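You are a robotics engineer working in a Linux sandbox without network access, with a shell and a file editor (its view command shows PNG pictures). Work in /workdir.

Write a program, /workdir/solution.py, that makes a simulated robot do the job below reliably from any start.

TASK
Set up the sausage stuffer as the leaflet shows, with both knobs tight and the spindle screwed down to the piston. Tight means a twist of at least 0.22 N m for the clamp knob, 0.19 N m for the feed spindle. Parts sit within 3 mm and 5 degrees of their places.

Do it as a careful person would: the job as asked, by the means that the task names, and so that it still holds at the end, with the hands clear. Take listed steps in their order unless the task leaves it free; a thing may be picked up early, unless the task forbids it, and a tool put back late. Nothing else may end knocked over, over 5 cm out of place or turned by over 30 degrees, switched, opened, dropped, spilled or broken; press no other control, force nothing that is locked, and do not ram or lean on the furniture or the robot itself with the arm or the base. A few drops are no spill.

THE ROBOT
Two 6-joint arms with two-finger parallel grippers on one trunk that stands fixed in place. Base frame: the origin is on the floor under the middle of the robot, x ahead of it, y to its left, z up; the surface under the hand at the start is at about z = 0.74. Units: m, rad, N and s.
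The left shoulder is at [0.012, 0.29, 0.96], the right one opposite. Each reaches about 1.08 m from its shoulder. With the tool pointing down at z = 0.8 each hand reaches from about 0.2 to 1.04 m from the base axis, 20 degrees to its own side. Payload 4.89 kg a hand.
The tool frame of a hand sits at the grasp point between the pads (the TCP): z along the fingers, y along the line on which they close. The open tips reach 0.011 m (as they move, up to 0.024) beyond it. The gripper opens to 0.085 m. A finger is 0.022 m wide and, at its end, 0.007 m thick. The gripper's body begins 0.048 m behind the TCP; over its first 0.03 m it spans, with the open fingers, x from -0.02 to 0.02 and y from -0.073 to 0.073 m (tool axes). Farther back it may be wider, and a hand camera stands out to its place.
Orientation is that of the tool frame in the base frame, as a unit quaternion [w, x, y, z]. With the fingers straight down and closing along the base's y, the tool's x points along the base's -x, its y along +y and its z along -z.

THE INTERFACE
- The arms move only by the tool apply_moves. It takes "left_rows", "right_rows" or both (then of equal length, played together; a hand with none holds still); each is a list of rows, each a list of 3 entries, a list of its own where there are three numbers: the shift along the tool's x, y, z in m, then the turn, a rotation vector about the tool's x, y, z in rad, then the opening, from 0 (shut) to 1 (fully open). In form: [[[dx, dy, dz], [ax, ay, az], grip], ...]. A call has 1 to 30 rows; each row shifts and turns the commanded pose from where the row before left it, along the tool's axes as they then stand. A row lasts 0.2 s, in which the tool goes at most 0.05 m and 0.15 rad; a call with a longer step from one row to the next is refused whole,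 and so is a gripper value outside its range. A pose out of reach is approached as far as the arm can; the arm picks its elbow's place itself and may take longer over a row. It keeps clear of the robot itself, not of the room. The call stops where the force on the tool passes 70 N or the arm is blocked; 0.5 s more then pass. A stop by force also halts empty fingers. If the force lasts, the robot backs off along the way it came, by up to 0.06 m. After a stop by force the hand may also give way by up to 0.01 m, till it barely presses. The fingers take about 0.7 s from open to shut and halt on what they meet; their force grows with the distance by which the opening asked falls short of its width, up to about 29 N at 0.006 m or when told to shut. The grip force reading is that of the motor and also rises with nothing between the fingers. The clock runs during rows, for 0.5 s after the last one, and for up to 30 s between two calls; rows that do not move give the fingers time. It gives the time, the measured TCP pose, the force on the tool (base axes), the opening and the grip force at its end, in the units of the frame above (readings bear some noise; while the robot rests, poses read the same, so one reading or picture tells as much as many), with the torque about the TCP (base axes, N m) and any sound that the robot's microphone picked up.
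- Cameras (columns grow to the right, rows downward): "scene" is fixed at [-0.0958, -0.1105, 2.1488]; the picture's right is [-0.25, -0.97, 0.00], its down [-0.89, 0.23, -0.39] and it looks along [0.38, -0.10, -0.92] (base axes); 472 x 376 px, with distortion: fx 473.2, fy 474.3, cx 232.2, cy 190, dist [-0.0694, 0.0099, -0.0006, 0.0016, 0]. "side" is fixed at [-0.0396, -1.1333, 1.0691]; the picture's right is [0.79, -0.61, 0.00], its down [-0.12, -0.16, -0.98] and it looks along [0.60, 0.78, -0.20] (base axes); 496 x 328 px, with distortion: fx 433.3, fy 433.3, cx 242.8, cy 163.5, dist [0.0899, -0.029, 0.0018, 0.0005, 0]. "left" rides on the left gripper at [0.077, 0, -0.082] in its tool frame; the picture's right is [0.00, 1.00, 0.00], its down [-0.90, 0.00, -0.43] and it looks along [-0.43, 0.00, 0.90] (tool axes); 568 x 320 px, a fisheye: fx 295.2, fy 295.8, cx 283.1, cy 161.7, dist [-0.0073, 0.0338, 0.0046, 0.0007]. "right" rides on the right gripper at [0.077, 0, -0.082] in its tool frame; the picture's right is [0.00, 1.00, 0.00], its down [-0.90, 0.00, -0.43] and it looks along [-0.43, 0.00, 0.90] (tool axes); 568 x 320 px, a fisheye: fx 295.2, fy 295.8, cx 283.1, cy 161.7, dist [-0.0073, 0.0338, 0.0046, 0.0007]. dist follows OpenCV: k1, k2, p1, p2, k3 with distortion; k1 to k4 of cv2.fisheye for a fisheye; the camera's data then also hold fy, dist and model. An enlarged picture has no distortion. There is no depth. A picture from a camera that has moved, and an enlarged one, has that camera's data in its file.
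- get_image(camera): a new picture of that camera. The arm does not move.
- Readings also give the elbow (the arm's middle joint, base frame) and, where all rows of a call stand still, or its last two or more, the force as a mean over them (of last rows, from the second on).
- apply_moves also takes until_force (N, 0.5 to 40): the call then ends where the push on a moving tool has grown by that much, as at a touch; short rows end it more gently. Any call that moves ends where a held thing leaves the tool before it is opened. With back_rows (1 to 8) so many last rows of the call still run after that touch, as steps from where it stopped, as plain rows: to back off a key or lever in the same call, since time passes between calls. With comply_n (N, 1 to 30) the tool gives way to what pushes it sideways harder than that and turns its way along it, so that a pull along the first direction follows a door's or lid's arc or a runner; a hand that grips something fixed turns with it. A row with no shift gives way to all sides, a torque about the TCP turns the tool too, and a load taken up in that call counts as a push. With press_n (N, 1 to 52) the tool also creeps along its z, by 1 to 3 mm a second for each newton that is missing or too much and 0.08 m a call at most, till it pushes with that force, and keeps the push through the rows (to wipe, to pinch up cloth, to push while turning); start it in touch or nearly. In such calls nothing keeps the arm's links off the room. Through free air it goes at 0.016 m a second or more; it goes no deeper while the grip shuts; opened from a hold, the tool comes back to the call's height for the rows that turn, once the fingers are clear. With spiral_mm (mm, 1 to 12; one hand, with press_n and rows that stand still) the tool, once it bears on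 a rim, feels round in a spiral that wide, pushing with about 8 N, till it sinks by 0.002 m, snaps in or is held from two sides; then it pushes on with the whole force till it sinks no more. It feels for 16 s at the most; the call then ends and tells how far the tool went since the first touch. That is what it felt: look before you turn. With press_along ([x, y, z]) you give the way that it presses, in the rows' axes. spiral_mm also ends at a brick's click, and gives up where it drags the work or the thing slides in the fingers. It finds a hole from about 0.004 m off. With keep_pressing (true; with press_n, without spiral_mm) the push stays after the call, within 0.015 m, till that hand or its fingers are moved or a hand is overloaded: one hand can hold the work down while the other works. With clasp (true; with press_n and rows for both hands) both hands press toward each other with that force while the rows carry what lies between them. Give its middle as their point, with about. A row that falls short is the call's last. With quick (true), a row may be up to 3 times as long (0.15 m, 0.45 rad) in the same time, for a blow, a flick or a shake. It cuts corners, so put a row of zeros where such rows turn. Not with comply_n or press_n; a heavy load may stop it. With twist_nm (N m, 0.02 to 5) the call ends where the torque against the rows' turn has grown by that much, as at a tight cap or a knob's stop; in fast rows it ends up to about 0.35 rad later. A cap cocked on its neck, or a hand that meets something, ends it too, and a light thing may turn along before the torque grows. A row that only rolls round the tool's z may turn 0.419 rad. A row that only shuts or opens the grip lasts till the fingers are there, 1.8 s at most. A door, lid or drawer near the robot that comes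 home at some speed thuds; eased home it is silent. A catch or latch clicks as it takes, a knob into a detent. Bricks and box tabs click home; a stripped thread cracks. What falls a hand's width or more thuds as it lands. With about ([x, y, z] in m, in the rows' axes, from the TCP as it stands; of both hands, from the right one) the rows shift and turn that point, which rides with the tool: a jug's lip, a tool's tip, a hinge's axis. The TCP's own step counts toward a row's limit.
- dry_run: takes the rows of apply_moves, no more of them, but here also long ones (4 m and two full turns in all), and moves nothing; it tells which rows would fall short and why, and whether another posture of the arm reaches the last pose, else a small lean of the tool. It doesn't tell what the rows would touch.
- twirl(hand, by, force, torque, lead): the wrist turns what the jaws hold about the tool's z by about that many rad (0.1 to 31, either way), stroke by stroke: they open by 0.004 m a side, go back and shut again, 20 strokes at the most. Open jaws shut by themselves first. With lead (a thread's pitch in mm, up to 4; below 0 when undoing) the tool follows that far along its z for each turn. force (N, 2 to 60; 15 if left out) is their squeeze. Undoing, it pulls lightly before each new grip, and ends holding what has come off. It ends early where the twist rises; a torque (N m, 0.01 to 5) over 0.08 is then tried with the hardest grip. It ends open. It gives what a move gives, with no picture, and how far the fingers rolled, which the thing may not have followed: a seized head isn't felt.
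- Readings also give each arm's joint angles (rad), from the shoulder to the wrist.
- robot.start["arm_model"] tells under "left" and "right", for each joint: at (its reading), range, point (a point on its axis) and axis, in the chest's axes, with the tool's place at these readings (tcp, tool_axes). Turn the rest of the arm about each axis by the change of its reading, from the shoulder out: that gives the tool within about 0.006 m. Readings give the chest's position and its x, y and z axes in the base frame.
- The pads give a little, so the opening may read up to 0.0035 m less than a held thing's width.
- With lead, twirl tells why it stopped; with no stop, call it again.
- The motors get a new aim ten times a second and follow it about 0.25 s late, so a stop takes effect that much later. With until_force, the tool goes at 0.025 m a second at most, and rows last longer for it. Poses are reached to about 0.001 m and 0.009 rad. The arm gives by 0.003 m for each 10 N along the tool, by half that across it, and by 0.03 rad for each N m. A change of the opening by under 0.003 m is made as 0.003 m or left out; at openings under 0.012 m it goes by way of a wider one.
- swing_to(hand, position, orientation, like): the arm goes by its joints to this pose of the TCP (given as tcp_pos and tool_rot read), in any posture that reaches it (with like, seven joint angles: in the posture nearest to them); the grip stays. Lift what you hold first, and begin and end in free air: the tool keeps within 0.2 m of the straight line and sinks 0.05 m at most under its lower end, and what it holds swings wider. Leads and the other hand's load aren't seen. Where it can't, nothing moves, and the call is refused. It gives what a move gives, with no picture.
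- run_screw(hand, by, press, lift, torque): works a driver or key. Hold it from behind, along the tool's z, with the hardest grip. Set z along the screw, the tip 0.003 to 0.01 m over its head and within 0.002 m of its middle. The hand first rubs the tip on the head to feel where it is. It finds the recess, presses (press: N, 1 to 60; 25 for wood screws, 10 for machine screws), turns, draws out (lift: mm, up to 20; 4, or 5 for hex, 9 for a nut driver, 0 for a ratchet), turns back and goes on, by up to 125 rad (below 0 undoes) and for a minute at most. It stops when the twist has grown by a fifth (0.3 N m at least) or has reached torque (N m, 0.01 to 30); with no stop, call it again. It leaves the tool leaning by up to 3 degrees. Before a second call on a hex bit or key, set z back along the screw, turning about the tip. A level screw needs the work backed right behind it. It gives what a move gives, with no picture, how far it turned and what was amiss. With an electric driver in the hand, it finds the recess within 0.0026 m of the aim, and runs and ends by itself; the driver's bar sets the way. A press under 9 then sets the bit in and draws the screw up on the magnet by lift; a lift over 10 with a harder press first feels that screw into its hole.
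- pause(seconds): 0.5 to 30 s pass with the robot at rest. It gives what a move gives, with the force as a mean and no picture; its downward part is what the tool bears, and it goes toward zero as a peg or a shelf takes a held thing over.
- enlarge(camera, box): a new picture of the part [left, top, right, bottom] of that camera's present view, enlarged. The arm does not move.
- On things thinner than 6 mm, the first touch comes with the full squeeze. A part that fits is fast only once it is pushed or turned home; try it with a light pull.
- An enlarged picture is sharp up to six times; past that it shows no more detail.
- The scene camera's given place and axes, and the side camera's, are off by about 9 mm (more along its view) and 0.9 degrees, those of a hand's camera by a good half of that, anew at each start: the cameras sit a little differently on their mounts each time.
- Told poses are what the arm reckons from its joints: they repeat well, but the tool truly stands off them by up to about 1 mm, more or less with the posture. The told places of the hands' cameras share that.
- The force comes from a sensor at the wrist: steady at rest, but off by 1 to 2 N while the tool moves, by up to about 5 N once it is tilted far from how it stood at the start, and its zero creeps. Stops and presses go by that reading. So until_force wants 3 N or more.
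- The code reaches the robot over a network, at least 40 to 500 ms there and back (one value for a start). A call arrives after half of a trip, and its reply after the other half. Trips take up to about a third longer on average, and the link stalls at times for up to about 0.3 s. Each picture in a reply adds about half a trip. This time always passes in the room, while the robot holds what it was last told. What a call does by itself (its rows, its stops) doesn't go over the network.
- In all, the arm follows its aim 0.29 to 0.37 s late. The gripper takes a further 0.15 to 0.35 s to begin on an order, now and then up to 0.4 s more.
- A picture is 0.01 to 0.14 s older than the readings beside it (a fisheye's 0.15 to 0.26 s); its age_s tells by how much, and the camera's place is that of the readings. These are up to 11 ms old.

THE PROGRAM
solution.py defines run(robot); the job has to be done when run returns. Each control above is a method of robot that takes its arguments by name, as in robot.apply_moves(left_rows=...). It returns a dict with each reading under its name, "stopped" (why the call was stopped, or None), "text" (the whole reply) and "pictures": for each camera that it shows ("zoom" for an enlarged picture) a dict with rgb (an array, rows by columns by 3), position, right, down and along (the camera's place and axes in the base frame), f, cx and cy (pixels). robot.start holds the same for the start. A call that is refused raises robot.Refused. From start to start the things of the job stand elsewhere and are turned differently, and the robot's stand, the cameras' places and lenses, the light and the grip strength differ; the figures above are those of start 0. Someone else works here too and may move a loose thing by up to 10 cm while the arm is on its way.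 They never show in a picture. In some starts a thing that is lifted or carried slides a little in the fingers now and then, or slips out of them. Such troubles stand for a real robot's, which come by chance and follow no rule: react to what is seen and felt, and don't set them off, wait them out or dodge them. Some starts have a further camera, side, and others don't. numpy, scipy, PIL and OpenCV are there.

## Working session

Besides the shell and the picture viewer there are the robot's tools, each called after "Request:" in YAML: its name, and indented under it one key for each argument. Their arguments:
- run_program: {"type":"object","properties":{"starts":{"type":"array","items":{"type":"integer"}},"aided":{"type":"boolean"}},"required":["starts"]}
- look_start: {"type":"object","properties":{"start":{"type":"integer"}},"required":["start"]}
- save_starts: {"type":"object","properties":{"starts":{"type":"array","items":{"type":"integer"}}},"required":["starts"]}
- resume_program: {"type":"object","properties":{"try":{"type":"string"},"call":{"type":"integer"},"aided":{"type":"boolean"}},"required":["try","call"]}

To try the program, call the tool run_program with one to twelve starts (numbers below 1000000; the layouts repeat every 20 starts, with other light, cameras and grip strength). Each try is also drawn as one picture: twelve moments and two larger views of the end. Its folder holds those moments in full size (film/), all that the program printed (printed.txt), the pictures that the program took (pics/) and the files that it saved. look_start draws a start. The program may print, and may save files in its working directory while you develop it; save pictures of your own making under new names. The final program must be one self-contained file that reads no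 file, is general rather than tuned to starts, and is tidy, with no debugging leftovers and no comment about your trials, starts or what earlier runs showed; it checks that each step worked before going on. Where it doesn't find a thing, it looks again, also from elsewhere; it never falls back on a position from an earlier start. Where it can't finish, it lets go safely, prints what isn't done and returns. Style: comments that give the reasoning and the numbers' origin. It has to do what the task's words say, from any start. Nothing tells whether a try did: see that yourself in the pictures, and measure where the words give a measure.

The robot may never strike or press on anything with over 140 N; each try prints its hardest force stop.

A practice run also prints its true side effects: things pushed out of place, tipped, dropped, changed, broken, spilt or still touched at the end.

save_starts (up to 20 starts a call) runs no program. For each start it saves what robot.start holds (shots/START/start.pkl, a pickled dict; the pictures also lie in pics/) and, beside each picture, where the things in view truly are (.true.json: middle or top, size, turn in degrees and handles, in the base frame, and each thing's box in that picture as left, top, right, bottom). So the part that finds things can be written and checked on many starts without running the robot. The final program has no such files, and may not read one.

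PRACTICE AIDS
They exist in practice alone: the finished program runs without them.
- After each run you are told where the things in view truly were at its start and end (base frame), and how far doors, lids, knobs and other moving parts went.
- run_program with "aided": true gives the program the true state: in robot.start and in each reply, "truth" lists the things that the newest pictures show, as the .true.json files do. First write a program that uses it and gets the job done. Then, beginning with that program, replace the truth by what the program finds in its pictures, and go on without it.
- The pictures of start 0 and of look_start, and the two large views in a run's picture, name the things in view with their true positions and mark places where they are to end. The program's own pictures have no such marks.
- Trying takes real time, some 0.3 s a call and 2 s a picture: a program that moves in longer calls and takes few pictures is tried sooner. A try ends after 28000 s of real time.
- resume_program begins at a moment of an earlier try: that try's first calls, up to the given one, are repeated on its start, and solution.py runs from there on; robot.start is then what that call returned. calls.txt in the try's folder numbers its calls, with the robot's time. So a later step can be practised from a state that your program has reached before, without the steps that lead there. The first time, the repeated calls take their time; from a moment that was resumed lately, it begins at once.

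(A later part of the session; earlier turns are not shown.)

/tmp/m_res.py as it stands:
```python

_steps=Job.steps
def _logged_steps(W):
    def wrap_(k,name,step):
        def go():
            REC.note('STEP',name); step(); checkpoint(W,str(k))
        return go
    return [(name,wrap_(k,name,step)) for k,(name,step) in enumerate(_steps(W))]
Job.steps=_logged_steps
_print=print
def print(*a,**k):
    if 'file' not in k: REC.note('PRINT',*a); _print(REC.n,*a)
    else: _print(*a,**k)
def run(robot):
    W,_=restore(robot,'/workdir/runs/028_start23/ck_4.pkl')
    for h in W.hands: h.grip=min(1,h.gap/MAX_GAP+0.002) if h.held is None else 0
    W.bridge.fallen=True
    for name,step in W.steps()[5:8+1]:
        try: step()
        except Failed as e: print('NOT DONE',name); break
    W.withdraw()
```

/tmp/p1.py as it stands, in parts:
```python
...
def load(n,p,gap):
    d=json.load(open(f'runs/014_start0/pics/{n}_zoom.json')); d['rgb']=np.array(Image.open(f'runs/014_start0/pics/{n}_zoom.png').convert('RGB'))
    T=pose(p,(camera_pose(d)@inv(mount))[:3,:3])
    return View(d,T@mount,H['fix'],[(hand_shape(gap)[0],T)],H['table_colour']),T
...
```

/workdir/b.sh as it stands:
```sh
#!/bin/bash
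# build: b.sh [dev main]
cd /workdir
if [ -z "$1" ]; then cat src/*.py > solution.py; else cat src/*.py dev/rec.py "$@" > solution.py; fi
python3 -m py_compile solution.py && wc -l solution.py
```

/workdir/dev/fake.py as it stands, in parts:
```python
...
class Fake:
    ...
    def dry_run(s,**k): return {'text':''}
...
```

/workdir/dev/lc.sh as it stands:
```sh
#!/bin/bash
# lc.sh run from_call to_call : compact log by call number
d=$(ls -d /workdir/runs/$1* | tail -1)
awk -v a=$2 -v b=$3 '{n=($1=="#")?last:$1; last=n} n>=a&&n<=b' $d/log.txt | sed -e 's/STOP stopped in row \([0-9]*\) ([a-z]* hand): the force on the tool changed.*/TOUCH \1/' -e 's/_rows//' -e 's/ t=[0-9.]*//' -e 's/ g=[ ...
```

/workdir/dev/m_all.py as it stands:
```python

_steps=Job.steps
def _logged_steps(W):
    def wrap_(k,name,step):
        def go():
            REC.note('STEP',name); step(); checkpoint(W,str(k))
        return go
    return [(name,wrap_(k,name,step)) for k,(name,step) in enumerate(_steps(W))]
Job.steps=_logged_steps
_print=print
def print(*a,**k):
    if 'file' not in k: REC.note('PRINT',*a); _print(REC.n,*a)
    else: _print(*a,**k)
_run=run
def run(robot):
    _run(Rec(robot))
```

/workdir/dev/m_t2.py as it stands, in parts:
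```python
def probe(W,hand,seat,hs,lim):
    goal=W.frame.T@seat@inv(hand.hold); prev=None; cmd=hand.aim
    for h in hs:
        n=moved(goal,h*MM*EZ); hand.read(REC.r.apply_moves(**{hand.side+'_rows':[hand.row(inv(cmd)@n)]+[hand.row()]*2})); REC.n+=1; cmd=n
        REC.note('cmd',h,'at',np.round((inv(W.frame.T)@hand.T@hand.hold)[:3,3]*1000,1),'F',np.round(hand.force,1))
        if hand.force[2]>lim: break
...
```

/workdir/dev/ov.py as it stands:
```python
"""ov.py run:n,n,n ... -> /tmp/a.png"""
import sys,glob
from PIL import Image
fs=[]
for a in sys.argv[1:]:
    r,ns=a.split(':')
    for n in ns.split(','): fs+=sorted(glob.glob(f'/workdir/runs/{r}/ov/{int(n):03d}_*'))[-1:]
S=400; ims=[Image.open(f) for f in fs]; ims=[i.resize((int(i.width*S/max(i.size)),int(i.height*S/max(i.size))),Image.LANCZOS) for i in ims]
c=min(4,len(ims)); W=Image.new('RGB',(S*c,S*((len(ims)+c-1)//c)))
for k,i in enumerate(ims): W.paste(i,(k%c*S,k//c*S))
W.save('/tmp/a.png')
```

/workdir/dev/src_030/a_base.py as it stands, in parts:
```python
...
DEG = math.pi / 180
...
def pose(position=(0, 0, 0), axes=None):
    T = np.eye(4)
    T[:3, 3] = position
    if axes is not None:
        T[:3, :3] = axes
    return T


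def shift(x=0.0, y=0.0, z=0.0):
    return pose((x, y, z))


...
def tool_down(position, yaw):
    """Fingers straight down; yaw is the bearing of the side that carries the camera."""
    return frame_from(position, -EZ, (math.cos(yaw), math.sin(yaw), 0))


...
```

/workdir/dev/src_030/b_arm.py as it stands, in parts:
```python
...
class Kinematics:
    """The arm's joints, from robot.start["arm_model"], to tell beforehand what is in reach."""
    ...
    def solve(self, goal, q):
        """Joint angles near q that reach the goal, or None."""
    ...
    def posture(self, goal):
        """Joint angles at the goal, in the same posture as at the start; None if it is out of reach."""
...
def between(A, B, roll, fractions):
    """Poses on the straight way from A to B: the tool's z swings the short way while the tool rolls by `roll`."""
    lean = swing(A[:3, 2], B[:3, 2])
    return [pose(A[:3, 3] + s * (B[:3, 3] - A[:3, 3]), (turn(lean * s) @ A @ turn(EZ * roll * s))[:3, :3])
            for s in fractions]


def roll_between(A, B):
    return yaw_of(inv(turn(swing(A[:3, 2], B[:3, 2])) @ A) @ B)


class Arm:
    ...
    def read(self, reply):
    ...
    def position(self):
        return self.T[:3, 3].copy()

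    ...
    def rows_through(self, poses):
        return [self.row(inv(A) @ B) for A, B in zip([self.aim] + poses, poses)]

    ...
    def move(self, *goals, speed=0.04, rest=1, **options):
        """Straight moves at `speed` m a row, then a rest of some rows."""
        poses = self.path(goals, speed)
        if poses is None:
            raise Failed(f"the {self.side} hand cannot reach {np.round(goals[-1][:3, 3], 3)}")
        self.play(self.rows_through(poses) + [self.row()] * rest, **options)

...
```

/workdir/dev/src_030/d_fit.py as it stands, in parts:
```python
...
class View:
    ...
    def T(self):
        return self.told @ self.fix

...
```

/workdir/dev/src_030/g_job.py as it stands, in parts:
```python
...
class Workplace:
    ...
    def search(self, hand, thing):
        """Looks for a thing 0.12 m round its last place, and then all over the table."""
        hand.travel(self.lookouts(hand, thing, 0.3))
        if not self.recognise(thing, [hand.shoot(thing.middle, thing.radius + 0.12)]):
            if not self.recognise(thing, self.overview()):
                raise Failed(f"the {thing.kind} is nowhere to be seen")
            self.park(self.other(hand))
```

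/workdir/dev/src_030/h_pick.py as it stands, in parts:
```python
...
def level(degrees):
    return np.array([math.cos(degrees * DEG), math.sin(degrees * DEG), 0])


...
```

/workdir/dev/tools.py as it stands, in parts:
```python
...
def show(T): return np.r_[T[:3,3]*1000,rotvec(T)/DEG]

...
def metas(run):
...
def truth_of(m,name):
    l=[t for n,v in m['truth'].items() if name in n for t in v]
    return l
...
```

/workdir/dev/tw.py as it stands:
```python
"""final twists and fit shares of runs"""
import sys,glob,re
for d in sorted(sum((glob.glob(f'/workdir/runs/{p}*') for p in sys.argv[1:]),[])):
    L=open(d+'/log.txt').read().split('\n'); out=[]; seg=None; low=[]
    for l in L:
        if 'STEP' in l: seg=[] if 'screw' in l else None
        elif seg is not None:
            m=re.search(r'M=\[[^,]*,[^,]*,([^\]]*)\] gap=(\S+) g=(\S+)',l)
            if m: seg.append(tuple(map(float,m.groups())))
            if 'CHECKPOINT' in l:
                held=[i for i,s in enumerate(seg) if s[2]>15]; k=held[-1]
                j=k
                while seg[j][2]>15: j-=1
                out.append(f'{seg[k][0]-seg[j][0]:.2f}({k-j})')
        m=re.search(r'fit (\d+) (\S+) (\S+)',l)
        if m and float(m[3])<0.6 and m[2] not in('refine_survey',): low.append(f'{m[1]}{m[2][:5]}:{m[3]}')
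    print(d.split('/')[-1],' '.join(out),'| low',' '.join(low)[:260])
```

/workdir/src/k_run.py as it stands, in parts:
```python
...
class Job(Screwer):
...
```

```bash
cd /workdir && python dev/tw.py 030 | cut -c1-200; W=140 dev/lc.sh 030_start40 355 388 | cut -c1-150; python - <<'E'
exec(open('/workdir/dev/tools.py').read())
m=metas('030_start40')
for n in m:
    if 368<n<390: print(n,truth_of(m[n],'spindle'),show(m[n]['things'][6]))
print(truth_of(m[n],'board'))
E
```

```text
030_start31 0.46(13) 0.48(11) 0.26(7) | low 51check:0.0 135measu:0.57 189measu:0.52 189measu:0.52 195measu:0.33 195measu:0.31 254check:0.51 348measu:0.33 348measu:0.33 360measu:0.58 360measu:0.58 430c
030_start40 0.51(14) 0.46(10) | low 137measu:0.56 137measu:0.53 197measu:0.44 197measu:0.43 276measu:0.58 276measu:0.54 370check:0.09
030_start41 0.38(8) 0.43(10) 0.26(7) | low 126measu:0.54 126measu:0.53 331check:0.59 338measu:0.32 338measu:0.3 424check:0.57 427inspe:0.5
030_start42 0.46(8) 0.47(9) 0.29(7) | low 140measu:0.56 140measu:0.54 277measu:0.46 277measu:0.43 350measu:0.4 350measu:0.41 435inspe:0.47
030_start43  | low 70check:0.58 73check:0.52 73check:0.58 78measu:0.56 78measu:0.58 164measu:0.59 164measu:0.54 244measu:0.39 244measu:0.41 286check:0.55 321check:0.0 330check:0.58
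030_start44 0.32(14) 0.48(13) 0.30(7) | low 136measu:0.54 136measu:0.55 353measu:0.32 353measu:0.33 440inspe:0.42 443inspe:0.57
030_start45 0.42(9) 0.45(12) 0.27(6) | low 130check:0.0 153measu:0.57 153measu:0.56 364measu:0.29 364measu:0.3 449inspe:0.52 452inspe:0.59
030_start46 0.50(12) 0.41(14) 0.33(10) | low 118measu:0.53 118measu:0.51 156check:0.12 280measu:0.56 289measu:0.37 289measu:0.35 347check:0.47 372measu:0.54 372measu:0.53 385measu:0.49 385measu:0.52 3
030_start47 0.45(9) 0.48(12) 0.27(6) | low 230measu:0.57 230measu:0.56 238measu:0.59 238measu:0.58 325measu:0.54 325measu:0.53 400measu:0.42 400measu:0.44 487inspe:0.45
030_start48 0.43(11) 0.36(8) 0.26(6) | low 51check:0.0 194measu:0.58 194measu:0.55 353measu:0.34 353measu:0.35 433check:0.57 436inspe:0.51 439inspe:0.56
030_start49 0.44(9) 0.38(11) 0.28(8) | low 28calib:0.45 43calib:0.45 43calib:0.34 74calib:0.45 263measu:0.57 416measu:0.38 416measu:0.47 484sight:0.56 497check:0.56 504inspe:0.52
030_start53 0.45(11) 0.36(8) 0.28(6) | low 205check:0.0 384measu:0.56 384measu:0.56 468inspe:0.51
356 mv right=23 p=[0.347,-0.4285,0.9057] F=[0.07,-0.46,-0.34] M=[0.05,-0.02,0.0] gap=0.0849 q6=-0.483  
   # fit 357 check 0.78 d [-5.97, 14.59, 3.03, -1.99, 0.03, -1.66]
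359 mv right=17 p=[0.3509,-0.4231,0.9211] F=[-0.11,-0.15,-1.23] M=[0.03,-0.03,-0.02] gap=0.0849 q6=1.089  
   # fit 360 check 0.93 d [2.43, 5.11, -0.97, 1.6, -0.35, 4.08]
   # fit 360 check 0.85 d [-0.23, 1.96, 0.08, 0.07, 0.12, -3.64]
362 mv right=8 p=[0.3493,-0.4207,0.8338] F=[0.12,-0.02,-0.16] M=[-0.06,0.01,0.0] gap=0.0849 q6=0.949  
   # fit 363 check 0.84 d [0.08, -2.01, -0.43, -0.29, 0.04, 1.67]
   # fit 363 check 0.82 d [-0.1, 1.69, 0.43, 0.11, 0.04, -1.17]
364 mv right=5 p=[0.3492,-0.4216,0.8244] F=[0.22,-0.19,-0.2] M=[0.02,0.0,0.01] gap=0.0336 q6=0.927  
365 mv right=13 until_force=6 p=[0.3493,-0.4242,0.7841] F=[0.5,0.0,-0.1] M=[0.0,0.09,-0.01] gap=0.0336 q6=0.918  
366 mv right=3 p=[0.3493,-0.4242,0.7841] F=[0.3,-0.04,0.12] M=[0.06,0.07,0.0] gap=0.0141 q6=0.918  
367 mv right=9 p=[0.3498,-0.4247,0.8348] F=[0.23,-0.1,-1.01] M=[0.02,0.04,-0.02] gap=0.0 q6=0.918 STOP stopped in row 9 (right hand): the he
   # PRINT Try 1: the spindle slipped out of the right hand.
369 mv right=15 p=[0.3499,-0.4246,0.9185] F=[-0.2,-0.16,-0.94] M=[0.01,-0.07,-0.04] gap=0.0852 q6=-0.48  
   # fit 370 check 0.09 d [0.71, -0.18, 0.3, -0.43, -2.1, 0.88]
372 mv right=9 p=[0.3507,-0.4237,1.0583] F=[-0.39,-0.3,-0.8] M=[0.06,0.02,-0.02] gap=0.0852 q6=-0.475  
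375 mv right=9 p=[0.3092,-0.4387,0.9116] F=[-0.04,-0.38,0.01] M=[0.06,0.04,0.01] gap=0.0852 q6=-0.565  
   # fit 376 check 0.88 d [0.0, -0.43, 0.18, -1.64, -0.08, 5.51]
378 mv right=17 p=[0.3081,-0.4395,0.9127] F=[-0.19,-0.45,-0.44] M=[0.1,0.0,0.0] gap=0.0852 q6=0.997  
   # fit 379 check 0.85 d [0.67, -0.27, -0.14, -0.07, -0.33, -2.44]
   # fit 379 check 0.84 d [-0.43, 1.07, 0.14, 0.32, 0.19, -0.6]
381 mv right=8 p=[0.309,-0.4479,0.822] F=[-0.13,-0.37,-0.29] M=[0.05,-0.03,0.0] gap=0.0852 q6=0.721  
   # fit 382 check 0.85 d [0.23, -1.04, -0.07, -0.33, -0.08, 0.52]
   # fit 382 check 0.83 d [-0.18, 0.79, 0.08, 0.23, 0.06, -0.35]
383 mv right=5 p=[0.3095,-0.447,0.8119] F=[-0.19,-0.28,-0.13] M=[0.03,0.02,0.01] gap=0.0345 q6=0.712  
384 mv right=13 until_force=6 p=[0.3093,-0.447,0.8087] F=[-0.4,-0.2,0.1] M=[0.03,-0.05,0.0] gap=0.0345 q6=0.712  right hand out of reach, ap
385 mv right=3 p=[0.3094,-0.447,0.8087] F=[-0.45,-0.07,0.04] M=[0.0,-0.02,0.0] gap=0.0345 q6=0.712  
386 mv right=7 p=[0.3097,-0.4503,0.8479] F=[0.1,-0.2,-1.1] M=[0.05,0.04,-0.03] gap=0.0345 q6=0.703  
   # PRINT Try 2: the fingers met something on their way to the spindle.
388 mv right=17 p=[0.4193,-0.5993,1.2001] F=[-0.34,0.12,-0.41] M=[-0.04,0.01,-0.03] gap=0.0345 q6=-0.808  
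370 [{'name': 'feed spindle', 'centre': [0.309, -0.439, 0.752], 'size': [0.1, 0.03, 0.108], 'yaw': -175.0, 'tilt': 84, 'foot_top_z': [0.722, 0.782]}] [ 361.363 -477.424  762.851   13.527 -125.95  -116.392]
373 [{'name': 'feed spindle', 'centre': [0.309, -0.439, 0.752], 'size': [0.1, 0.03, 0.108], 'yaw': -175.0, 'tilt': 84, 'foot_top_z': [0.722, 0.782]}] [ 361.363 -477.424  762.851   13.527 -125.95  -116.392]
376 [{'name': 'feed spindle', 'centre': [0.309, -0.439, 0.752], 'size': [0.1, 0.03, 0.108], 'yaw': -175.0, 'tilt': 84, 'foot_top_z': [0.722, 0.782]}] [ 314.484 -492.995  747.918  -21.585  116.627  126.738]
379 [{'name': 'feed spindle', 'centre': [0.309, -0.439, 0.752], 'size': [0.1, 0.03, 0.108], 'yaw': -175.0, 'tilt': 84, 'foot_top_z': [0.722, 0.782]}] [ 314.568 -492.771  747.514  -16.365  118.322  131.65 ]
382 [{'name': 'feed spindle', 'centre': [0.309, -0.439, 0.752], 'size': [0.1, 0.03, 0.108], 'yaw': -175.0, 'tilt': 84, 'foot_top_z': [0.722, 0.782]}] [ 314.169 -492.891  748.276  -19.062  116.63   129.596]
[{'name': 'drying board', 'centre': [0.436, -0.427, 0.759], 'size': [0.09, 0.22, 0.038], 'yaw': -97.0, 'tilt': 0, 'foot_top_z': [0.74, 0.778]}]
```

```bash
cd /workdir && grep -E "^384 " runs/030_start40/log.txt | cut -c130-700; grep -h "out of reach" runs/0[23]*/log.txt | wc -l;  grep -l "out of reach" runs/02[6-9]*/log.txt runs/030*/log.txt; python - <<'E'
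exec(open('/workdir/dev/tools.py').read())
st=pickle.load(open('runs/030_start40/ck_0.pkl','rb'))
s=st['start']; print(s['arm_model']['right']['range']); 
class R: start=s
a=Arm(R,'right'); m=metas('030_start40')[382]; T=m['T']
for z in (0,0.01,0.0135,0.03,0.05): print(z,a.joints.posture(T@shift(z=z)))
print(a.joints.low,a.joints.high); print(s['text'][-900:])
E
```

```text
2  right hand out of reach, approached as far as the arm can: row 3 (row 3: the arm would meet the robot's body; short by 0.004 m and 0.0 rad)
15
runs/030_start40/log.txt
[[-2.96706, 2.96706], [-1.65806, 1.95477], [0.0, 0.0], [0.03491, 2.86234], [-1.15192, 4.76475], [-2.96706, 2.96706], [-3.05433, 3.05433]]
0 [-0.743 -0.347  2.749  2.33   1.515  0.72 ]
0.01 [-0.741 -0.302  2.767  2.394  1.515  0.722]
0.0135 [-0.74  -0.284  2.773  2.417  1.515  0.723]
0.03 [-0.736 -0.196  2.799  2.533  1.515  0.727]
0.05 [-0.731 -0.069  2.828  2.689  1.514  0.731]
[-2.947 -1.638  0.055 -1.132 -2.947 -3.034] [2.947 1.935 2.842 4.745 2.947 3.034]
t: 0.0
left_tcp_pos: [0.5583, 0.0514, 1.0901]
left_tool_rot: [0.0, -0.001, 1.0, 0.0]
left_contact_force: [0.0, 0.0, 0.0]
left_torque: [0.0, 0.0, 0.0]
left_finger_gap: 0.0852
left_grasp_force: 0.0
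left_joint angles: [0.419, 0.274, 0.0, 1.391, 1.665, 1.571, 0.421]
left_elbow: [0.1621, 0.367, 1.3691]
right_tcp_pos: [0.5786, -0.5398, 1.0564]
right_tool_rot: [0.0, 0.0, 1.0, 0.0]
right_contact_force: [0.0, 0.0, 0.0]
right_torque: [0.0, 0.0, 0.0]
right_finger_gap: 0.0852
right_grasp_force: 0.1
right_joint angles: [-0.482, 0.075, 0.0, 1.714, 1.791, 1.571, -0.482]
right_elbow: [0.0921, -0.429, 1.3838]
chest position: [0.0, 0.0002, 0.9601]
chest axes: [[1.0, 0.0004, 0.0], [-0.0004, 1.0, 0.0], [0.0, 0.0, 1.0]]
```

```bash
cd /workdir && sed '/^_run=run/,$d' dev/m_all.py > /tmp/m_res.py && cat >> /tmp/m_res.py <<'E'
def run(robot):
    import re
    W=Job(robot); out=[]
    for h in W.hands: h.move(tool_down((*h.position[:2],1.2),math.pi))
    W.left.move(tool_down((0.45,0.5,1.2),math.pi))
    h=W.right; sh=h.joints.points[0]
    h.move(tool_down((0.5,-0.35,1.1),math.pi))
    for b in (-50,-25,0,25,50):
      for z in (0.76,0.85,0.95,1.15):
        for yaw in (0,90,170,-90):
            P=[tool_down((*(sh+r*level(b))[:2],z),math.pi+(b+yaw)*DEG) for r in np.arange(0.44,0.19,-0.01)]
            pre=between(h.aim,P[0],roll_between(h.aim,P[0]),(0.25,0.5,0.75))
            try: t=robot.dry_run(right_rows=h.rows_through(pre+P))['text']
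            except robot.Refused as e: t='REF '+str(e)
            out.append((b,z,yaw,P,t))
    _pk.dump((robot.start['arm_model'],out),open('probe.pkl','wb'))
E
./b.sh /tmp/m_res.py; python dev/ov.py 030_start43:70,244,286,330 && cp /tmp/a.png /tmp/b.png; W=130 dev/lc.sh 030_start43 183 262 | grep -v "measure_hold" | cut -c1-130
```

```text
1950 solution.py
184 mv left=5 p=[0.7494,0.0064,0.8055] F=[0.07,-0.32,0.47] M=[0.01,-0.02,0.01] gap=0.0543 q6=-1.251  
185 mv left=12 until_force=6 p=[0.7497,0.0067,0.7661] F=[0.0,-0.4,0.7] M=[0.06,0.0,0.02] gap=0.0543 q6=-1.253  
186 mv left=3 p=[0.7496,0.0067,0.7662] F=[0.19,-0.38,0.78] M=[-0.14,0.04,-0.05] gap=0.034 q6=-1.251  
187 mv left=9 p=[0.7491,0.007,0.8159] F=[0.23,-0.26,-2.32] M=[0.03,0.05,0.0] gap=0.034 q6=-1.253  
190 mv left=18 p=[0.7494,0.0068,0.9196] F=[-0.1,-0.2,-0.3] M=[0.04,-0.01,0.0] gap=0.0 q6=-1.253 STOP stopped in row 5 (left hand):
   # PRINT Try 1: the bridge slipped out of the left hand.
192 mv left=13 p=[0.749,0.0069,0.9071] F=[0.18,-0.09,0.17] M=[-0.01,0.04,0.01] gap=0.0851 q6=-0.169  
   # fit 193 check 1.0 d [0.85, -0.86, -1.0, -0.03, 0.02, -0.28]
195 mv left=17 p=[0.7504,0.0077,0.9072] F=[-0.07,-0.25,0.38] M=[0.06,-0.02,0.0] gap=0.0851 q6=-1.737  
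   # fit 196 check 1.0 d [-0.27, 0.94, -0.86, 3.44, 0.11, 0.02]
   # fit 196 check 1.0 d [0.21, -0.33, -1.16, -0.81, -0.22, -0.01]
198 mv left=9 p=[0.7536,0.008,0.8165] F=[-0.28,-0.5,0.28] M=[0.07,-0.07,0.01] gap=0.0851 q6=-1.272  
   # fit 199 check 1.0 d [0.04, -0.68, -1.22, -2.79, -0.07, -0.02]
   # fit 199 check 0.99 d [-0.04, 0.42, -0.66, 1.87, 0.07, 0.01]
200 mv left=5 p=[0.7515,0.007,0.8064] F=[0.11,-0.5,0.36] M=[0.1,0.02,0.0] gap=0.0543 q6=-1.257  
201 mv left=12 until_force=6 p=[0.7505,0.0069,0.7667] F=[0.0,-0.6,0.5] M=[0.08,0.0,0.02] gap=0.0543 q6=-1.265  
202 mv left=3 p=[0.7505,0.0069,0.7667] F=[0.03,-0.28,0.43] M=[0.05,-0.04,0.03] gap=0.034 q6=-1.265  
203 mv left=9 p=[0.7505,0.0065,0.8166] F=[-0.24,-0.38,-2.49] M=[0.05,-0.02,0.0] gap=0.034 q6=-1.264  
206 mv left=18 p=[0.7504,0.0064,0.873] F=[-0.1,0.4,0.1] M=[-0.04,0.01,0.0] gap=0.0 q6=-1.264 STOP stopped in row 4 (left hand): th
   # PRINT Try 2: the bridge slipped out of the left hand.
208 mv left=22 p=[0.4203,0.4432,1.2001] F=[0.12,-0.06,0.03] M=[0.02,0.07,0.0] gap=0.0 q6=-0.44  
209 mv left=15 p=[0.7701,0.339,1.2017] F=[-0.44,-0.26,-0.09] M=[0.0,-0.11,0.01] gap=0.0 q6=-0.073  
212 mv left=12 p=[0.53,0.3415,1.1993] F=[0.6,0.1,0.18] M=[-0.02,0.12,0.0] gap=0.0 q6=-0.124  
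215 mv right=19 p=[0.7706,-0.2001,1.1998] F=[-0.05,-1.35,0.22] M=[0.18,0.0,-0.02] gap=0.016 q6=0.12  
218 mv right=12 p=[0.5297,-0.2003,1.1997] F=[0.47,-0.85,0.33] M=[0.08,0.09,-0.02] gap=0.016 q6=0.176  
222 mv right=16 p=[0.4207,-0.5997,1.1996] F=[0.0,-1.53,0.31] M=[0.17,0.05,-0.02] gap=0.016 q6=-0.801  
224 mv left=18 p=[0.712,0.0017,0.9081] F=[0.37,-0.23,0.23] M=[0.05,0.03,0.01] gap=0.0851 q6=-0.169  
   # fit 225 check 0.99 d [3.53, 3.04, -6.15, 30.84, 1.3, -0.84]
227 mv left=17 p=[0.745,-0.0167,0.9098] F=[0.01,-0.32,0.41] M=[0.04,0.03,0.0] gap=0.0851 q6=-1.719  
   # fit 228 check 1.0 d [0.02, -0.01, 1.04, -0.38, 0.18, 0.15]
   # fit 228 check 1.0 d [0.07, 0.46, 0.2, 0.37, -0.25, 0.0]
230 mv left=21 p=[0.4205,0.4429,1.2012] F=[-0.13,-0.13,-0.12] M=[0.0,0.01,-0.01] gap=0.0851 q6=-0.443  
232 mv right=20 p=[0.5963,-0.1103,0.9131] F=[-0.01,-1.51,-0.39] M=[0.23,-0.07,-0.01] gap=0.0847 q6=-0.216  
   # fit 233 check 0.81 d [-0.97, 2.27, -0.19, 1.73, 0.72, 4.33]
235 mv right=17 p=[0.5979,-0.1096,0.9141] F=[0.31,-0.72,0.28] M=[0.1,0.01,-0.01] gap=0.0847 q6=1.353  
   # fit 236 check 0.75 d [0.76, -4.66, -0.02, -3.42, -0.23, -0.22]
   # fit 236 check 0.78 d [-0.03, 2.62, 0.38, 2.39, 0.0, -0.17]
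238 mv right=14 p=[0.5907,-0.105,0.8193] F=[1.04,-1.46,0.21] M=[0.17,0.15,0.01] gap=0.0847 q6=0.85  
   # fit 239 check 0.61 d [-0.01, 2.25, 0.25, 1.67, 0.17, 0.59]
   # fit 239 check 0.7 d [-0.1, -1.77, -0.01, -1.06, -0.01, -0.08]
240 mv right=5 p=[0.5919,-0.1063,0.8096] F=[0.4,-1.7,0.5] M=[0.25,0.12,0.02] gap=0.0344 q6=0.85  
241 mv right=13 until_force=6 p=[0.5948,-0.1085,0.7702] F=[0.7,-2.2,0.0] M=[0.31,0.1,0.01] gap=0.0344 q6=0.836  
242 mv right=3 p=[0.5949,-0.1084,0.7702] F=[0.48,-2.2,0.19] M=[0.33,0.09,0.03] gap=0.0137 q6=0.836  
243 mv right=9 p=[0.5951,-0.1083,0.8202] F=[-0.56,-2.12,-2.19] M=[0.27,-0.01,0.01] gap=0.0137 q6=0.836  
246 mv right=30 p=[0.5136,-0.1391,0.8797] F=[0.7,-0.4,-1.3] M=[0.04,0.09,-0.01] gap=0.0137 q6=-2.295  
247 mv right=9 p=[0.5121,-0.1401,0.7968] F=[-0.23,-1.16,-1.05] M=[0.16,-0.05,-0.01] gap=0.0137 q6=-2.334  
248 mv right=21 until_force=4 p=[0.5125,-0.1403,0.7733] F=[0.4,-0.9,0.9] M=[0.08,0.08,-0.01] gap=0.0137 q6=-2.342 TOUCH 16
249 mv right=3 p=[0.5125,-0.1403,0.7733] F=[0.12,-0.86,0.68] M=[0.15,-0.02,-0.01] gap=0.0256 q6=-2.342  
250 mv right=6 p=[0.5124,-0.14,0.818] F=[-0.5,-1.7,-0.3] M=[0.22,-0.07,-0.03] gap=0.0256 q6=-2.342  
252 mv right=29 p=[0.4217,-0.5996,1.2007] F=[-0.28,-1.47,0.31] M=[0.2,0.0,-0.02] gap=0.0256 q6=-0.799  
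254 mv left=20 p=[0.7098,0.0059,0.9146] F=[0.14,-0.18,0.03] M=[0.0,-0.01,0.01] gap=0.0851 q6=-0.175  
   # fit 255 check 1.0 d [0.03, 0.76, 0.58, 0.18, 0.05, -0.12]
257 mv left=17 p=[0.7446,-0.0163,0.91] F=[-0.31,-0.51,0.29] M=[0.11,0.01,-0.01] gap=0.0851 q6=-1.721  
   # fit 258 check 1.0 d [-0.17, -0.11, 1.21, -0.6, 0.16, 0.12]
   # fit 258 check 0.99 d [0.14, 0.42, 0.02, 0.3, -0.17, -0.03]
   # PRINT Try 3: no hand finds a hold on the bridge.
260 mv left=17 p=[0.7096,0.0056,0.9153] F=[0.26,-0.27,-0.19] M=[0.07,0.05,0.0] gap=0.0851 q6=-0.178  
   # fit 261 check 1.0 d [-0.07, 0.72, 0.74, 0.37, 0.03, -0.06]
```

Request:
run_program:
  starts: [40]
  aided: true

```text
start 40: the program ran to its end; ended at 38 s after 84 calls; force stops 0; side effects: none; picture: runs/031_start40/film.png
truly, at the start (base frame, m): stuffer frame middle [0.484, -0.242, 0.834], turned 177.0 degrees; stuffing horn middle [0.328, -0.534, 0.753], turned -136.0 degrees; filled barrel middle [0.449, -0.044, 0.79], turned -145.0 degrees; piston middle [0.674, -0.023, 0.756], turned 47.0 degrees; bridge middle [0.417, 0.116, 0.747], turned 37.0 degrees; clamp knob middle [0.48, -0.534, 0.75], turned 2.0 degrees; clamp knob middle [0.318, -0.238, 0.75], turned -114.0 degrees; feed spindle middle [0.35, -0.424, 0.766], turned -168.0 degrees; leaflet middle [0.74, -0.588, 0.873], turned -92.0 degrees; drying board middle [0.436, -0.427, 0.759], turned -97.0 degrees
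truly, at the end (base frame, m): stuffer frame middle [0.484, -0.242, 0.834], turned 177.0 degrees; stuffing horn middle [0.328, -0.534, 0.753], turned -136.0 degrees; filled barrel middle [0.449, -0.044, 0.79], turned -145.0 degrees; piston middle [0.674, -0.023, 0.756], turned 47.0 degrees; bridge middle [0.417, 0.116, 0.747], turned 37.0 degrees; clamp knob middle [0.48, -0.534, 0.75], turned 2.0 degrees; clamp knob middle [0.318, -0.238, 0.75], turned -114.0 degrees; feed spindle middle [0.35, -0.424, 0.766], turned -168.0 degrees; drying board middle [0.436, -0.427, 0.759], turned -97.0 degrees; leaflet middle [0.74, -0.588, 0.873], turned -92.0 degrees
```

```bash
cd /workdir && python - <<'E'
exec(open('/workdir/dev/tools.py').read())
import re
model,out=pickle.load(open('runs/031_start40/probe.pkl','rb'))
K=Kinematics(model['right'],pose((0,0,0.96)))
print(out[0][4][:500]); print(out[40][4][:500])
for b,z,yaw,P,t in out:
    m=re.search(r'row (\d+): ([^;]*)',t)
    if not m: print(b,z,yaw,'none',t[:80]); continue
    k=int(m[1])-4
    q=K.at
    for T in P[:max(k,0)+1]: q=K.solve(T,q) if q is not None else None
    if yaw==0 or 'body' in m[2]: print(b,z,yaw,round(0.44-0.01*k,2),m[2][:34],None if q is None else q.round(2))
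E
```

```text
right hand would fall short: row 21, 22, 23, 24, 25, 26, 27, 28 (row 21: the arm would meet the robot's body; short by 0.005 m and 0.0 rad; another posture of the arm reaches the last pose)
right hand would fall short: row 28 (row 28: the arm would meet the robot's body; short by 0.01 m and 0.0 rad; no clear posture reaches the last pose from here; it does with the tool turned by [-0.262, 0.0, 0.0] rad about the base axes)
-50 0.76 0 0.27 the arm would meet the robot's bod [-1.39  0.1   2.8   2.9   1.57 -0.52]
-50 0.76 90 0.27 the arm would meet the robot's bod [-1.39  0.1   2.8   2.9   1.57 -2.09]
-50 0.76 -90 0.27 the arm would meet the robot's bod [-1.39  0.1   2.8   2.9   1.57  1.05]
-50 0.85 0 0.22 the arm would meet the robot's bod [-1.52 -0.66  2.78  2.12  1.57 -0.65]
-50 0.85 90 0.22 the arm would meet the robot's bod [-1.52 -0.66  2.78  2.12  1.57 -2.22]
-50 0.85 -90 0.22 the arm would meet the robot's bod [-1.52 -0.66  2.78  2.12  1.57  0.92]
-50 0.95 0 none every row is in reach
-50 0.95 90 none every row is in reach
-50 0.95 -90 none every row is in reach
-50 1.15 0 none every row is in reach
-50 1.15 90 none every row is in reach
-50 1.15 -90 none every row is in reach
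-25 0.76 0 0.27 the arm would meet the robot's bod [-0.95  0.1   2.8   2.9   1.57 -0.52]
-25 0.76 90 0.27 the arm would meet the robot's bod [-0.95  0.1   2.8   2.9   1.57 -2.09]
-25 0.76 -90 0.27 the arm would meet the robot's bod [-0.95  0.1   2.8   2.9   1.57  1.05]
-25 0.85 0 0.22 the arm would meet the robot's bod [-1.09 -0.65  2.78  2.12  1.57 -0.65]
-25 0.85 90 0.22 the arm would meet the robot's bod [-1.09 -0.65  2.78  2.12  1.57 -2.22]
-25 0.85 -90 0.22 the arm would meet the robot's bod [-1.09 -0.65  2.78  2.12  1.57  0.92]
-25 0.95 0 0.2 the arm would meet the robot's bod [-1.17 -0.94  2.56  1.62  1.57 -0.73]
-25 0.95 90 0.2 the arm would meet the robot's bod [-1.16 -0.94  2.56  1.62  1.57 -2.3 ]
-25 0.95 -90 0.2 the arm would meet the robot's bod [-1.17 -0.94  2.56  1.62  1.57  0.84]
-25 1.15 0 none every row is in reach
-25 1.15 90 none every row is in reach
-25 1.15 -90 none every row is in reach
0 0.76 0 0.27 the arm would meet the robot's bod [-0.52  0.1   2.8   2.9   1.57 -0.52]
0 0.76 90 0.27 the arm would meet the robot's bod [-0.52  0.1   2.8   2.9   1.57 -2.09]
0 0.76 -90 0.27 the arm would meet the robot's bod [-0.52  0.1   2.8   2.9   1.57  1.05]
0 0.85 0 0.22 the arm would meet the robot's bod [-0.65 -0.65  2.78  2.12  1.57 -0.65]
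0 0.85 90 0.22 the arm would meet the robot's bod [-0.65 -0.65  2.78  2.12  1.57 -2.22]
0 0.85 -90 0.22 the arm would meet the robot's bod [-0.65 -0.65  2.78  2.12  1.57  0.92]
0 0.95 0 0.2 the arm would meet the robot's bod [-0.73 -0.94  2.56  1.62  1.57 -0.73]
0 0.95 90 0.2 the arm would meet the robot's bod [-0.73 -0.94  2.56  1.62  1.57 -2.3 ]
0 0.95 -90 0.2 the arm would meet the robot's bod [-0.73 -0.94  2.56  1.62  1.57  0.84]
0 1.15 0 none every row is in reach
0 1.15 90 none every row is in reach
0 1.15 -90 none every row is in reach
25 0.76 0 0.27 the arm would meet the robot's bod [-0.08  0.1   2.8   2.9   1.57 -0.52]
25 0.76 90 0.27 the arm would meet the robot's bod [-0.08  0.1   2.8   2.9   1.57 -2.09]
25 0.76 170 0.27 the arm would meet the robot's bod [-0.08  0.1   2.8   2.9   1.57  2.8 ]
25 0.76 -90 0.27 the arm would meet the robot's bod [-0.08  0.1   2.8   2.9   1.57  1.05]
25 0.85 0 0.22 the arm would meet the robot's bod [-0.21 -0.65  2.78  2.12  1.57 -0.65]
25 0.85 90 0.22 the arm would meet the robot's bod [-0.21 -0.65  2.78  2.12  1.57 -2.22]
25 0.85 170 0.22 the arm would meet the robot's bod [-0.21 -0.65  2.78  2.12  1.57  2.67]
25 0.85 -90 0.22 the arm would meet the robot's bod [-0.21 -0.65  2.78  2.12  1.57  0.92]
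25 0.95 0 none every row is in reach
25 0.95 90 none every row is in reach
25 0.95 170 none every row is in reach
25 0.95 -90 none every row is in reach
25 1.15 0 none every row is in reach
25 1.15 90 none every row is in reach
25 1.15 170 none every row is in reach
25 1.15 -90 none every row is in reach
50 0.76 0 0.27 the arm would meet the robot's bod [ 0.36  0.1   2.8   2.9   1.57 -0.52]
50 0.76 90 0.27 the arm would meet the robot's bod [ 0.36  0.1   2.8   2.9   1.57 -2.09]
50 0.76 170 0.27 the arm would meet the robot's bod [0.36 0.1  2.8  2.9  1.57 2.8 ]
50 0.76 -90 0.27 the arm would meet the robot's bod [0.36 0.1  2.8  2.9  1.57 1.05]
50 0.85 0 0.22 the arm would meet the robot's bod [ 0.22 -0.65  2.78  2.12  1.57 -0.65]
50 0.85 90 0.22 the arm would meet the robot's bod [ 0.22 -0.65  2.78  2.12  1.57 -2.22]
50 0.85 170 0.22 the arm would meet the robot's bod [ 0.22 -0.65  2.78  2.12  1.57  2.67]
50 0.85 -90 0.22 the arm would meet the robot's bod [ 0.22 -0.65  2.78  2.12  1.57  0.92]
50 0.95 0 none every row is in reach
50 0.95 90 none every row is in reach
50 0.95 170 none every row is in reach
50 0.95 -90 none every row is in reach
50 1.15 0 none every row is in reach
50 1.15 90 none every row is in reach
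50 1.15 170 none every row is in reach
50 1.15 -90 none every row is in reach
```

View /tmp/b.png

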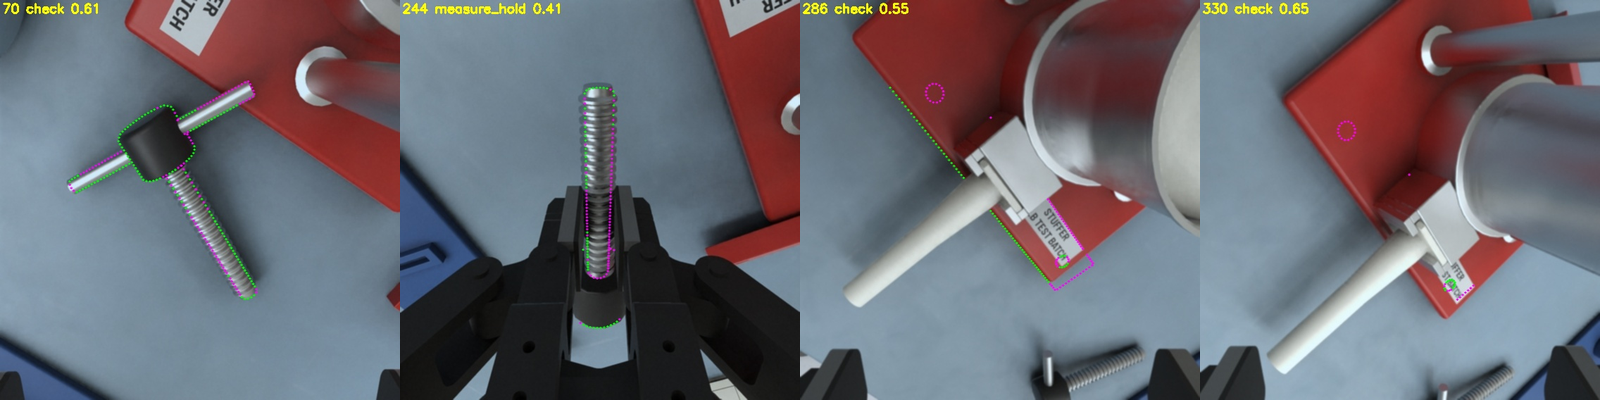

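```bash
cd /workdir && W=120 dev/lc.sh 030_start46 366 420 | cut -c1-128; W=120 dev/lc.sh 030_start49 15 100 | grep -E "fit|PRINT" | cut -c1-128 | head -20; python dev/ov.py 030_start49:28,43 030_start46:385,372
```

```text
366 mv right=5 p=[0.7737,-0.0817,0.8126] F=[0.08,0.11,0.23] M=[-0.01,-0.03,0.01] gap=0.0344 q6=1.442  
367 mv right=12 until_force=6 p=[0.7737,-0.0822,0.773] F=[-0.1,0.1,0.4] M=[0.01,-0.03,0.01] gap=0.0344 q6=1.44  
368 mv right=3 p=[0.7736,-0.0822,0.7731] F=[-0.23,-0.23,0.45] M=[-0.03,-0.05,0.01] gap=0.0137 q6=1.44  
369 mv right=9 p=[0.7735,-0.0824,0.8227] F=[-0.22,-0.13,-1.74] M=[0.05,-0.09,-0.04] gap=0.0137 q6=1.44  
371 mv right=21 p=[0.4999,-0.2535,0.9715] F=[0.03,-2.16,-3.08] M=[0.36,0.08,0.06] gap=0.0137 q6=1.133  
   # fit 372 measure_hold 0.54 d [1.9, 0.02, -3.48, 0.63, -2.35, -0.61]
   # fit 372 measure_hold 0.53 d [0.45, 0.14, -1.1, 0.43, -1.09, -0.03]
374 mv left=20 p=[0.4979,-0.1252,1.0678] F=[0.36,0.97,0.62] M=[-0.13,0.03,-0.06] gap=0.0496 q6=0.365  
375 mv left=9 p=[0.4998,-0.1701,1.0278] F=[0.17,1.24,0.95] M=[-0.05,-0.02,-0.03] gap=0.0496 q6=0.443  
376 mv left=12 until_force=6 p=[0.5001,-0.1997,1.0022] F=[0.4,1.5,0.9] M=[-0.07,0.06,-0.09] gap=0.0496 q6=0.49  
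377 mv left=3 p=[0.5008,-0.1992,1.0015] F=[1.49,2.45,0.66] M=[-0.05,0.03,-0.05] gap=0.03 q6=0.483  
378 mv right=3 p=[0.4999,-0.2534,0.9717] F=[-0.06,-2.36,-1.68] M=[0.41,0.06,0.06] gap=0.026 q6=1.133  
379 mv right=6 p=[0.4994,-0.2853,1.0031] F=[0.0,-1.5,-1.6] M=[0.37,0.01,0.0] gap=0.026 q6=1.042  
381 mv right=18 p=[0.4194,-0.6008,1.1992] F=[-0.01,0.31,-0.16] M=[-0.05,0.04,-0.03] gap=0.0255 q6=-0.805  
383 mv left=30 p=[0.5602,0.0599,1.0395] F=[-0.3,0.3,-0.6] M=[-0.07,-0.05,0.0] gap=0.0297 q6=2.756  
384 mv left=1 p=[0.5601,0.0598,1.0395] F=[-0.35,0.23,-0.41] M=[-0.08,-0.05,0.0] gap=0.0297 q6=2.756  
   # fit 385 measure_hold 0.49 d [-0.18, 0.11, -0.21, 0.28, 13.41, 8.22]
   # fit 385 measure_hold 0.52 d [-0.44, 0.79, 1.07, -0.69, -3.01, -2.84]
   # fit 386 sight_frame 0.98 d [-0.37, -0.33, 0.01, -0.02, 0.01, 0.06]
   # fit 387 check 0.92 d [0.2, 0.17, -1.21, 0.0, 0.02, 0.11]
388 mv left=7 p=[0.5599,0.0589,1.0313] F=[-0.62,0.19,-0.16] M=[-0.07,-0.1,0.02] gap=0.0297 q6=2.892  
389 mv left=8 p=[0.5604,0.0598,1.0313] F=[-0.37,0.29,-0.12] M=[-0.11,-0.06,0.01] gap=0.0297 q6=2.89  
390 mv left=8 p=[0.5603,0.059,1.0314] F=[-0.31,0.46,-0.16] M=[-0.14,-0.08,0.01] gap=0.0297 q6=2.892  
391 mv left=8 p=[0.5612,0.0594,1.0309] F=[-0.53,0.36,0.0] M=[-0.12,-0.13,-0.01] gap=0.0297 q6=2.89  
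392 mv left=12 p=[0.5603,0.0596,1.0315] F=[-0.26,0.47,-0.06] M=[-0.14,-0.11,0.0] gap=0.0297 q6=2.892  
393 mv left=10 until_force=4 p=[0.5602,0.0598,1.028] F=[-0.3,0.4,1.9] M=[-0.07,-0.03,-0.01] gap=0.0297 q6=2.892 TOUCH 10
   # fit 394 measure_hold 0.58 d [-0.04, -0.01, -0.09, -0.17, 0.49, 0.3]
   # fit 394 measure_hold 0.57 d [-0.02, -0.12, 0.02, -0.11, 0.0, 0.1]
395 mv left=8 p=[0.5608,0.0596,1.0397] F=[-0.18,0.27,-0.57] M=[-0.04,-0.07,-0.01] gap=0.0297 q6=2.89  
   # fit 396 measure_hold 0.55 d [0.17, 0.03, 0.42, 0.01, -2.2, -0.83]
   # fit 396 measure_hold 0.54 d [-0.15, 0.01, -0.23, -0.03, 1.34, 0.44]
   # fit 397 sight_frame 1.0 d [-0.0, 0.14, -0.06, -0.02, 0.01, 0.04]
   # fit 398 check 0.98 d [0.21, 0.12, -0.03, 0.02, 0.03, -0.07]
399 mv left=3 p=[0.5602,0.06,1.0316] F=[-0.13,0.33,-0.22] M=[-0.13,-0.1,0.01] gap=0.0297 q6=2.889  
400 mv left=10 until_force=4 p=[0.56,0.0602,1.0279] F=[-0.7,0.1,2.2] M=[-0.07,-0.11,0.01] gap=0.0297 q6=2.887 TOUCH 10
   # fit 401 measure_hold 0.58 d [-0.05, -0.01, -0.34, -0.19, 1.34, 0.48]
   # fit 401 measure_hold 0.56 d [-0.03, -0.08, 0.04, -0.1, 0.01, 0.06]
402 mv left=8 p=[0.5599,0.0603,1.04] F=[-0.42,0.32,-0.75] M=[-0.07,-0.07,0.0] gap=0.0297 q6=2.887  
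   # fit 403 measure_hold 0.55 d [0.17, 0.01, 0.52, 0.17, -2.58, -0.92]
   # fit 403 measure_hold 0.53 d [-0.11, 0.07, -0.29, 0.33, 1.43, 0.45]
   # fit 404 sight_frame 1.0 d [-0.02, 0.06, 0.07, -0.02, 0.01, 0.0]
   # fit 405 check 0.98 d [-0.0, 0.0, 0.02, 0.02, 0.03, -0.0]
406 mv left=3 p=[0.5609,0.0592,1.0316] F=[-0.23,0.15,0.01] M=[-0.05,-0.08,0.02] gap=0.0297 q6=2.892  
407 mv left=8 p=[0.5605,0.0584,1.0312] F=[-0.47,0.33,-0.29] M=[-0.09,-0.1,-0.02] gap=0.0297 q6=2.894  
408 mv left=12 p=[0.5601,0.0586,1.0314] F=[-0.33,0.37,-0.21] M=[-0.11,-0.12,0.0] gap=0.0297 q6=2.894  
409 mv left=8 p=[0.5602,0.0587,1.0316] F=[-0.18,0.51,-0.1] M=[-0.1,-0.07,0.03] gap=0.0297 q6=2.894  
410 mv left=8 p=[0.5603,0.0588,1.0313] F=[-0.18,0.24,-0.46] M=[-0.11,-0.05,0.02] gap=0.0297 q6=2.892  
411 mv left=10 until_force=4 p=[0.56,0.0589,1.028] F=[-0.1,0.0,1.3] M=[-0.05,-0.1,0.02] gap=0.0297 q6=2.897 TOUCH 10
   # fit 412 measure_hold 0.58 d [-0.11, 0.0, 0.01, -0.02, 0.68, 0.27]
   # fit 412 measure_hold 0.58 d [0.07, 0.01, -0.09, 0.0, -0.02, 0.0]
413 mv left=8 p=[0.5599,0.0591,1.0407] F=[-0.35,0.24,-0.82] M=[-0.07,-0.08,0.01] gap=0.0297 q6=2.897  
   # fit 414 measure_hold 0.52 d [0.12, -0.02, -0.97, 0.17, 2.9, 1.36]
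   # fit 414 measure_hold 0.52 d [-0.16, -0.37, 0.12, 0.03, 0.14, 0.53]
   # fit 415 sight_frame 1.0 d [-0.0, -0.0, 0.23, -0.03, 0.01, 0.01]
   # fit 416 check 0.96 d [0.0, 0.07, 0.11, 0.02, 0.03, -0.01]
417 mv left=7 p=[0.5605,0.06,1.03] F=[-0.29,0.33,-0.14] M=[-0.1,-0.13,0.0] gap=0.0297 q6=2.934  
418 mv left=12 p=[0.5608,0.0601,1.0309] F=[-0.15,0.32,-0.2] M=[-0.11,-0.1,0.01] gap=0.0297 q6=2.934  
419 mv left=10 until_force=4 p=[0.5607,0.0602,1.0269] F=[-0.2,0.7,3.1] M=[-0.1,-0.05,0.02] gap=0.0297 q6=2.934  
420 mv left=9 until_force=4 p=[0.5607,0.0601,1.0269] F=[-0.2,0.2,1.6] M=[-0.11,-0.12,0.03] gap=0.0297 q6=2.934 TOUCH 4
   # fit 421 measure_hold 0.49 d [-0.12, 0.03, 0.79, 0.11, -2.04, -1.03]
   # fit 421 measure_hold 0.47 d [-0.03, 0.18, 0.0, 0.13, 0.25, -0.08]
   # fit 28 calibrate 0.92 d [17.73, 8.18, -19.44, -0.16, -0.35, 0.15]
   # fit 28 calibrate 0.45 d [-7.97, -4.84, -0.0, -0.1, -0.07, -0.03]
   # PRINT Try 1: the frame is not where it was.
   # fit 43 calibrate 0.45 d [-0.06, -0.49, -1.33, 0.22, 0.02, -0.03]
   # fit 43 calibrate 0.34 d [11.57, 3.9, -0.0, 0.02, 0.01, -0.27]
   # PRINT Try 2: the frame is not where it was.
   # fit 74 calibrate 0.92 d [16.39, 8.12, -18.29, -0.12, -0.32, 0.36]
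   # fit 74 calibrate 0.45 d [-7.77, -4.84, -0.0, -0.07, -0.06, -0.32]
   # PRINT Try 3: the frame is not where it was.
   # fit 89 calibrate 0.91 d [-0.17, 0.45, -1.29, -0.02, -0.14, -0.05]
   # fit 89 calibrate 0.93 d [-12.11, -7.39, -0.0, -0.09, -0.05, -0.11]
```

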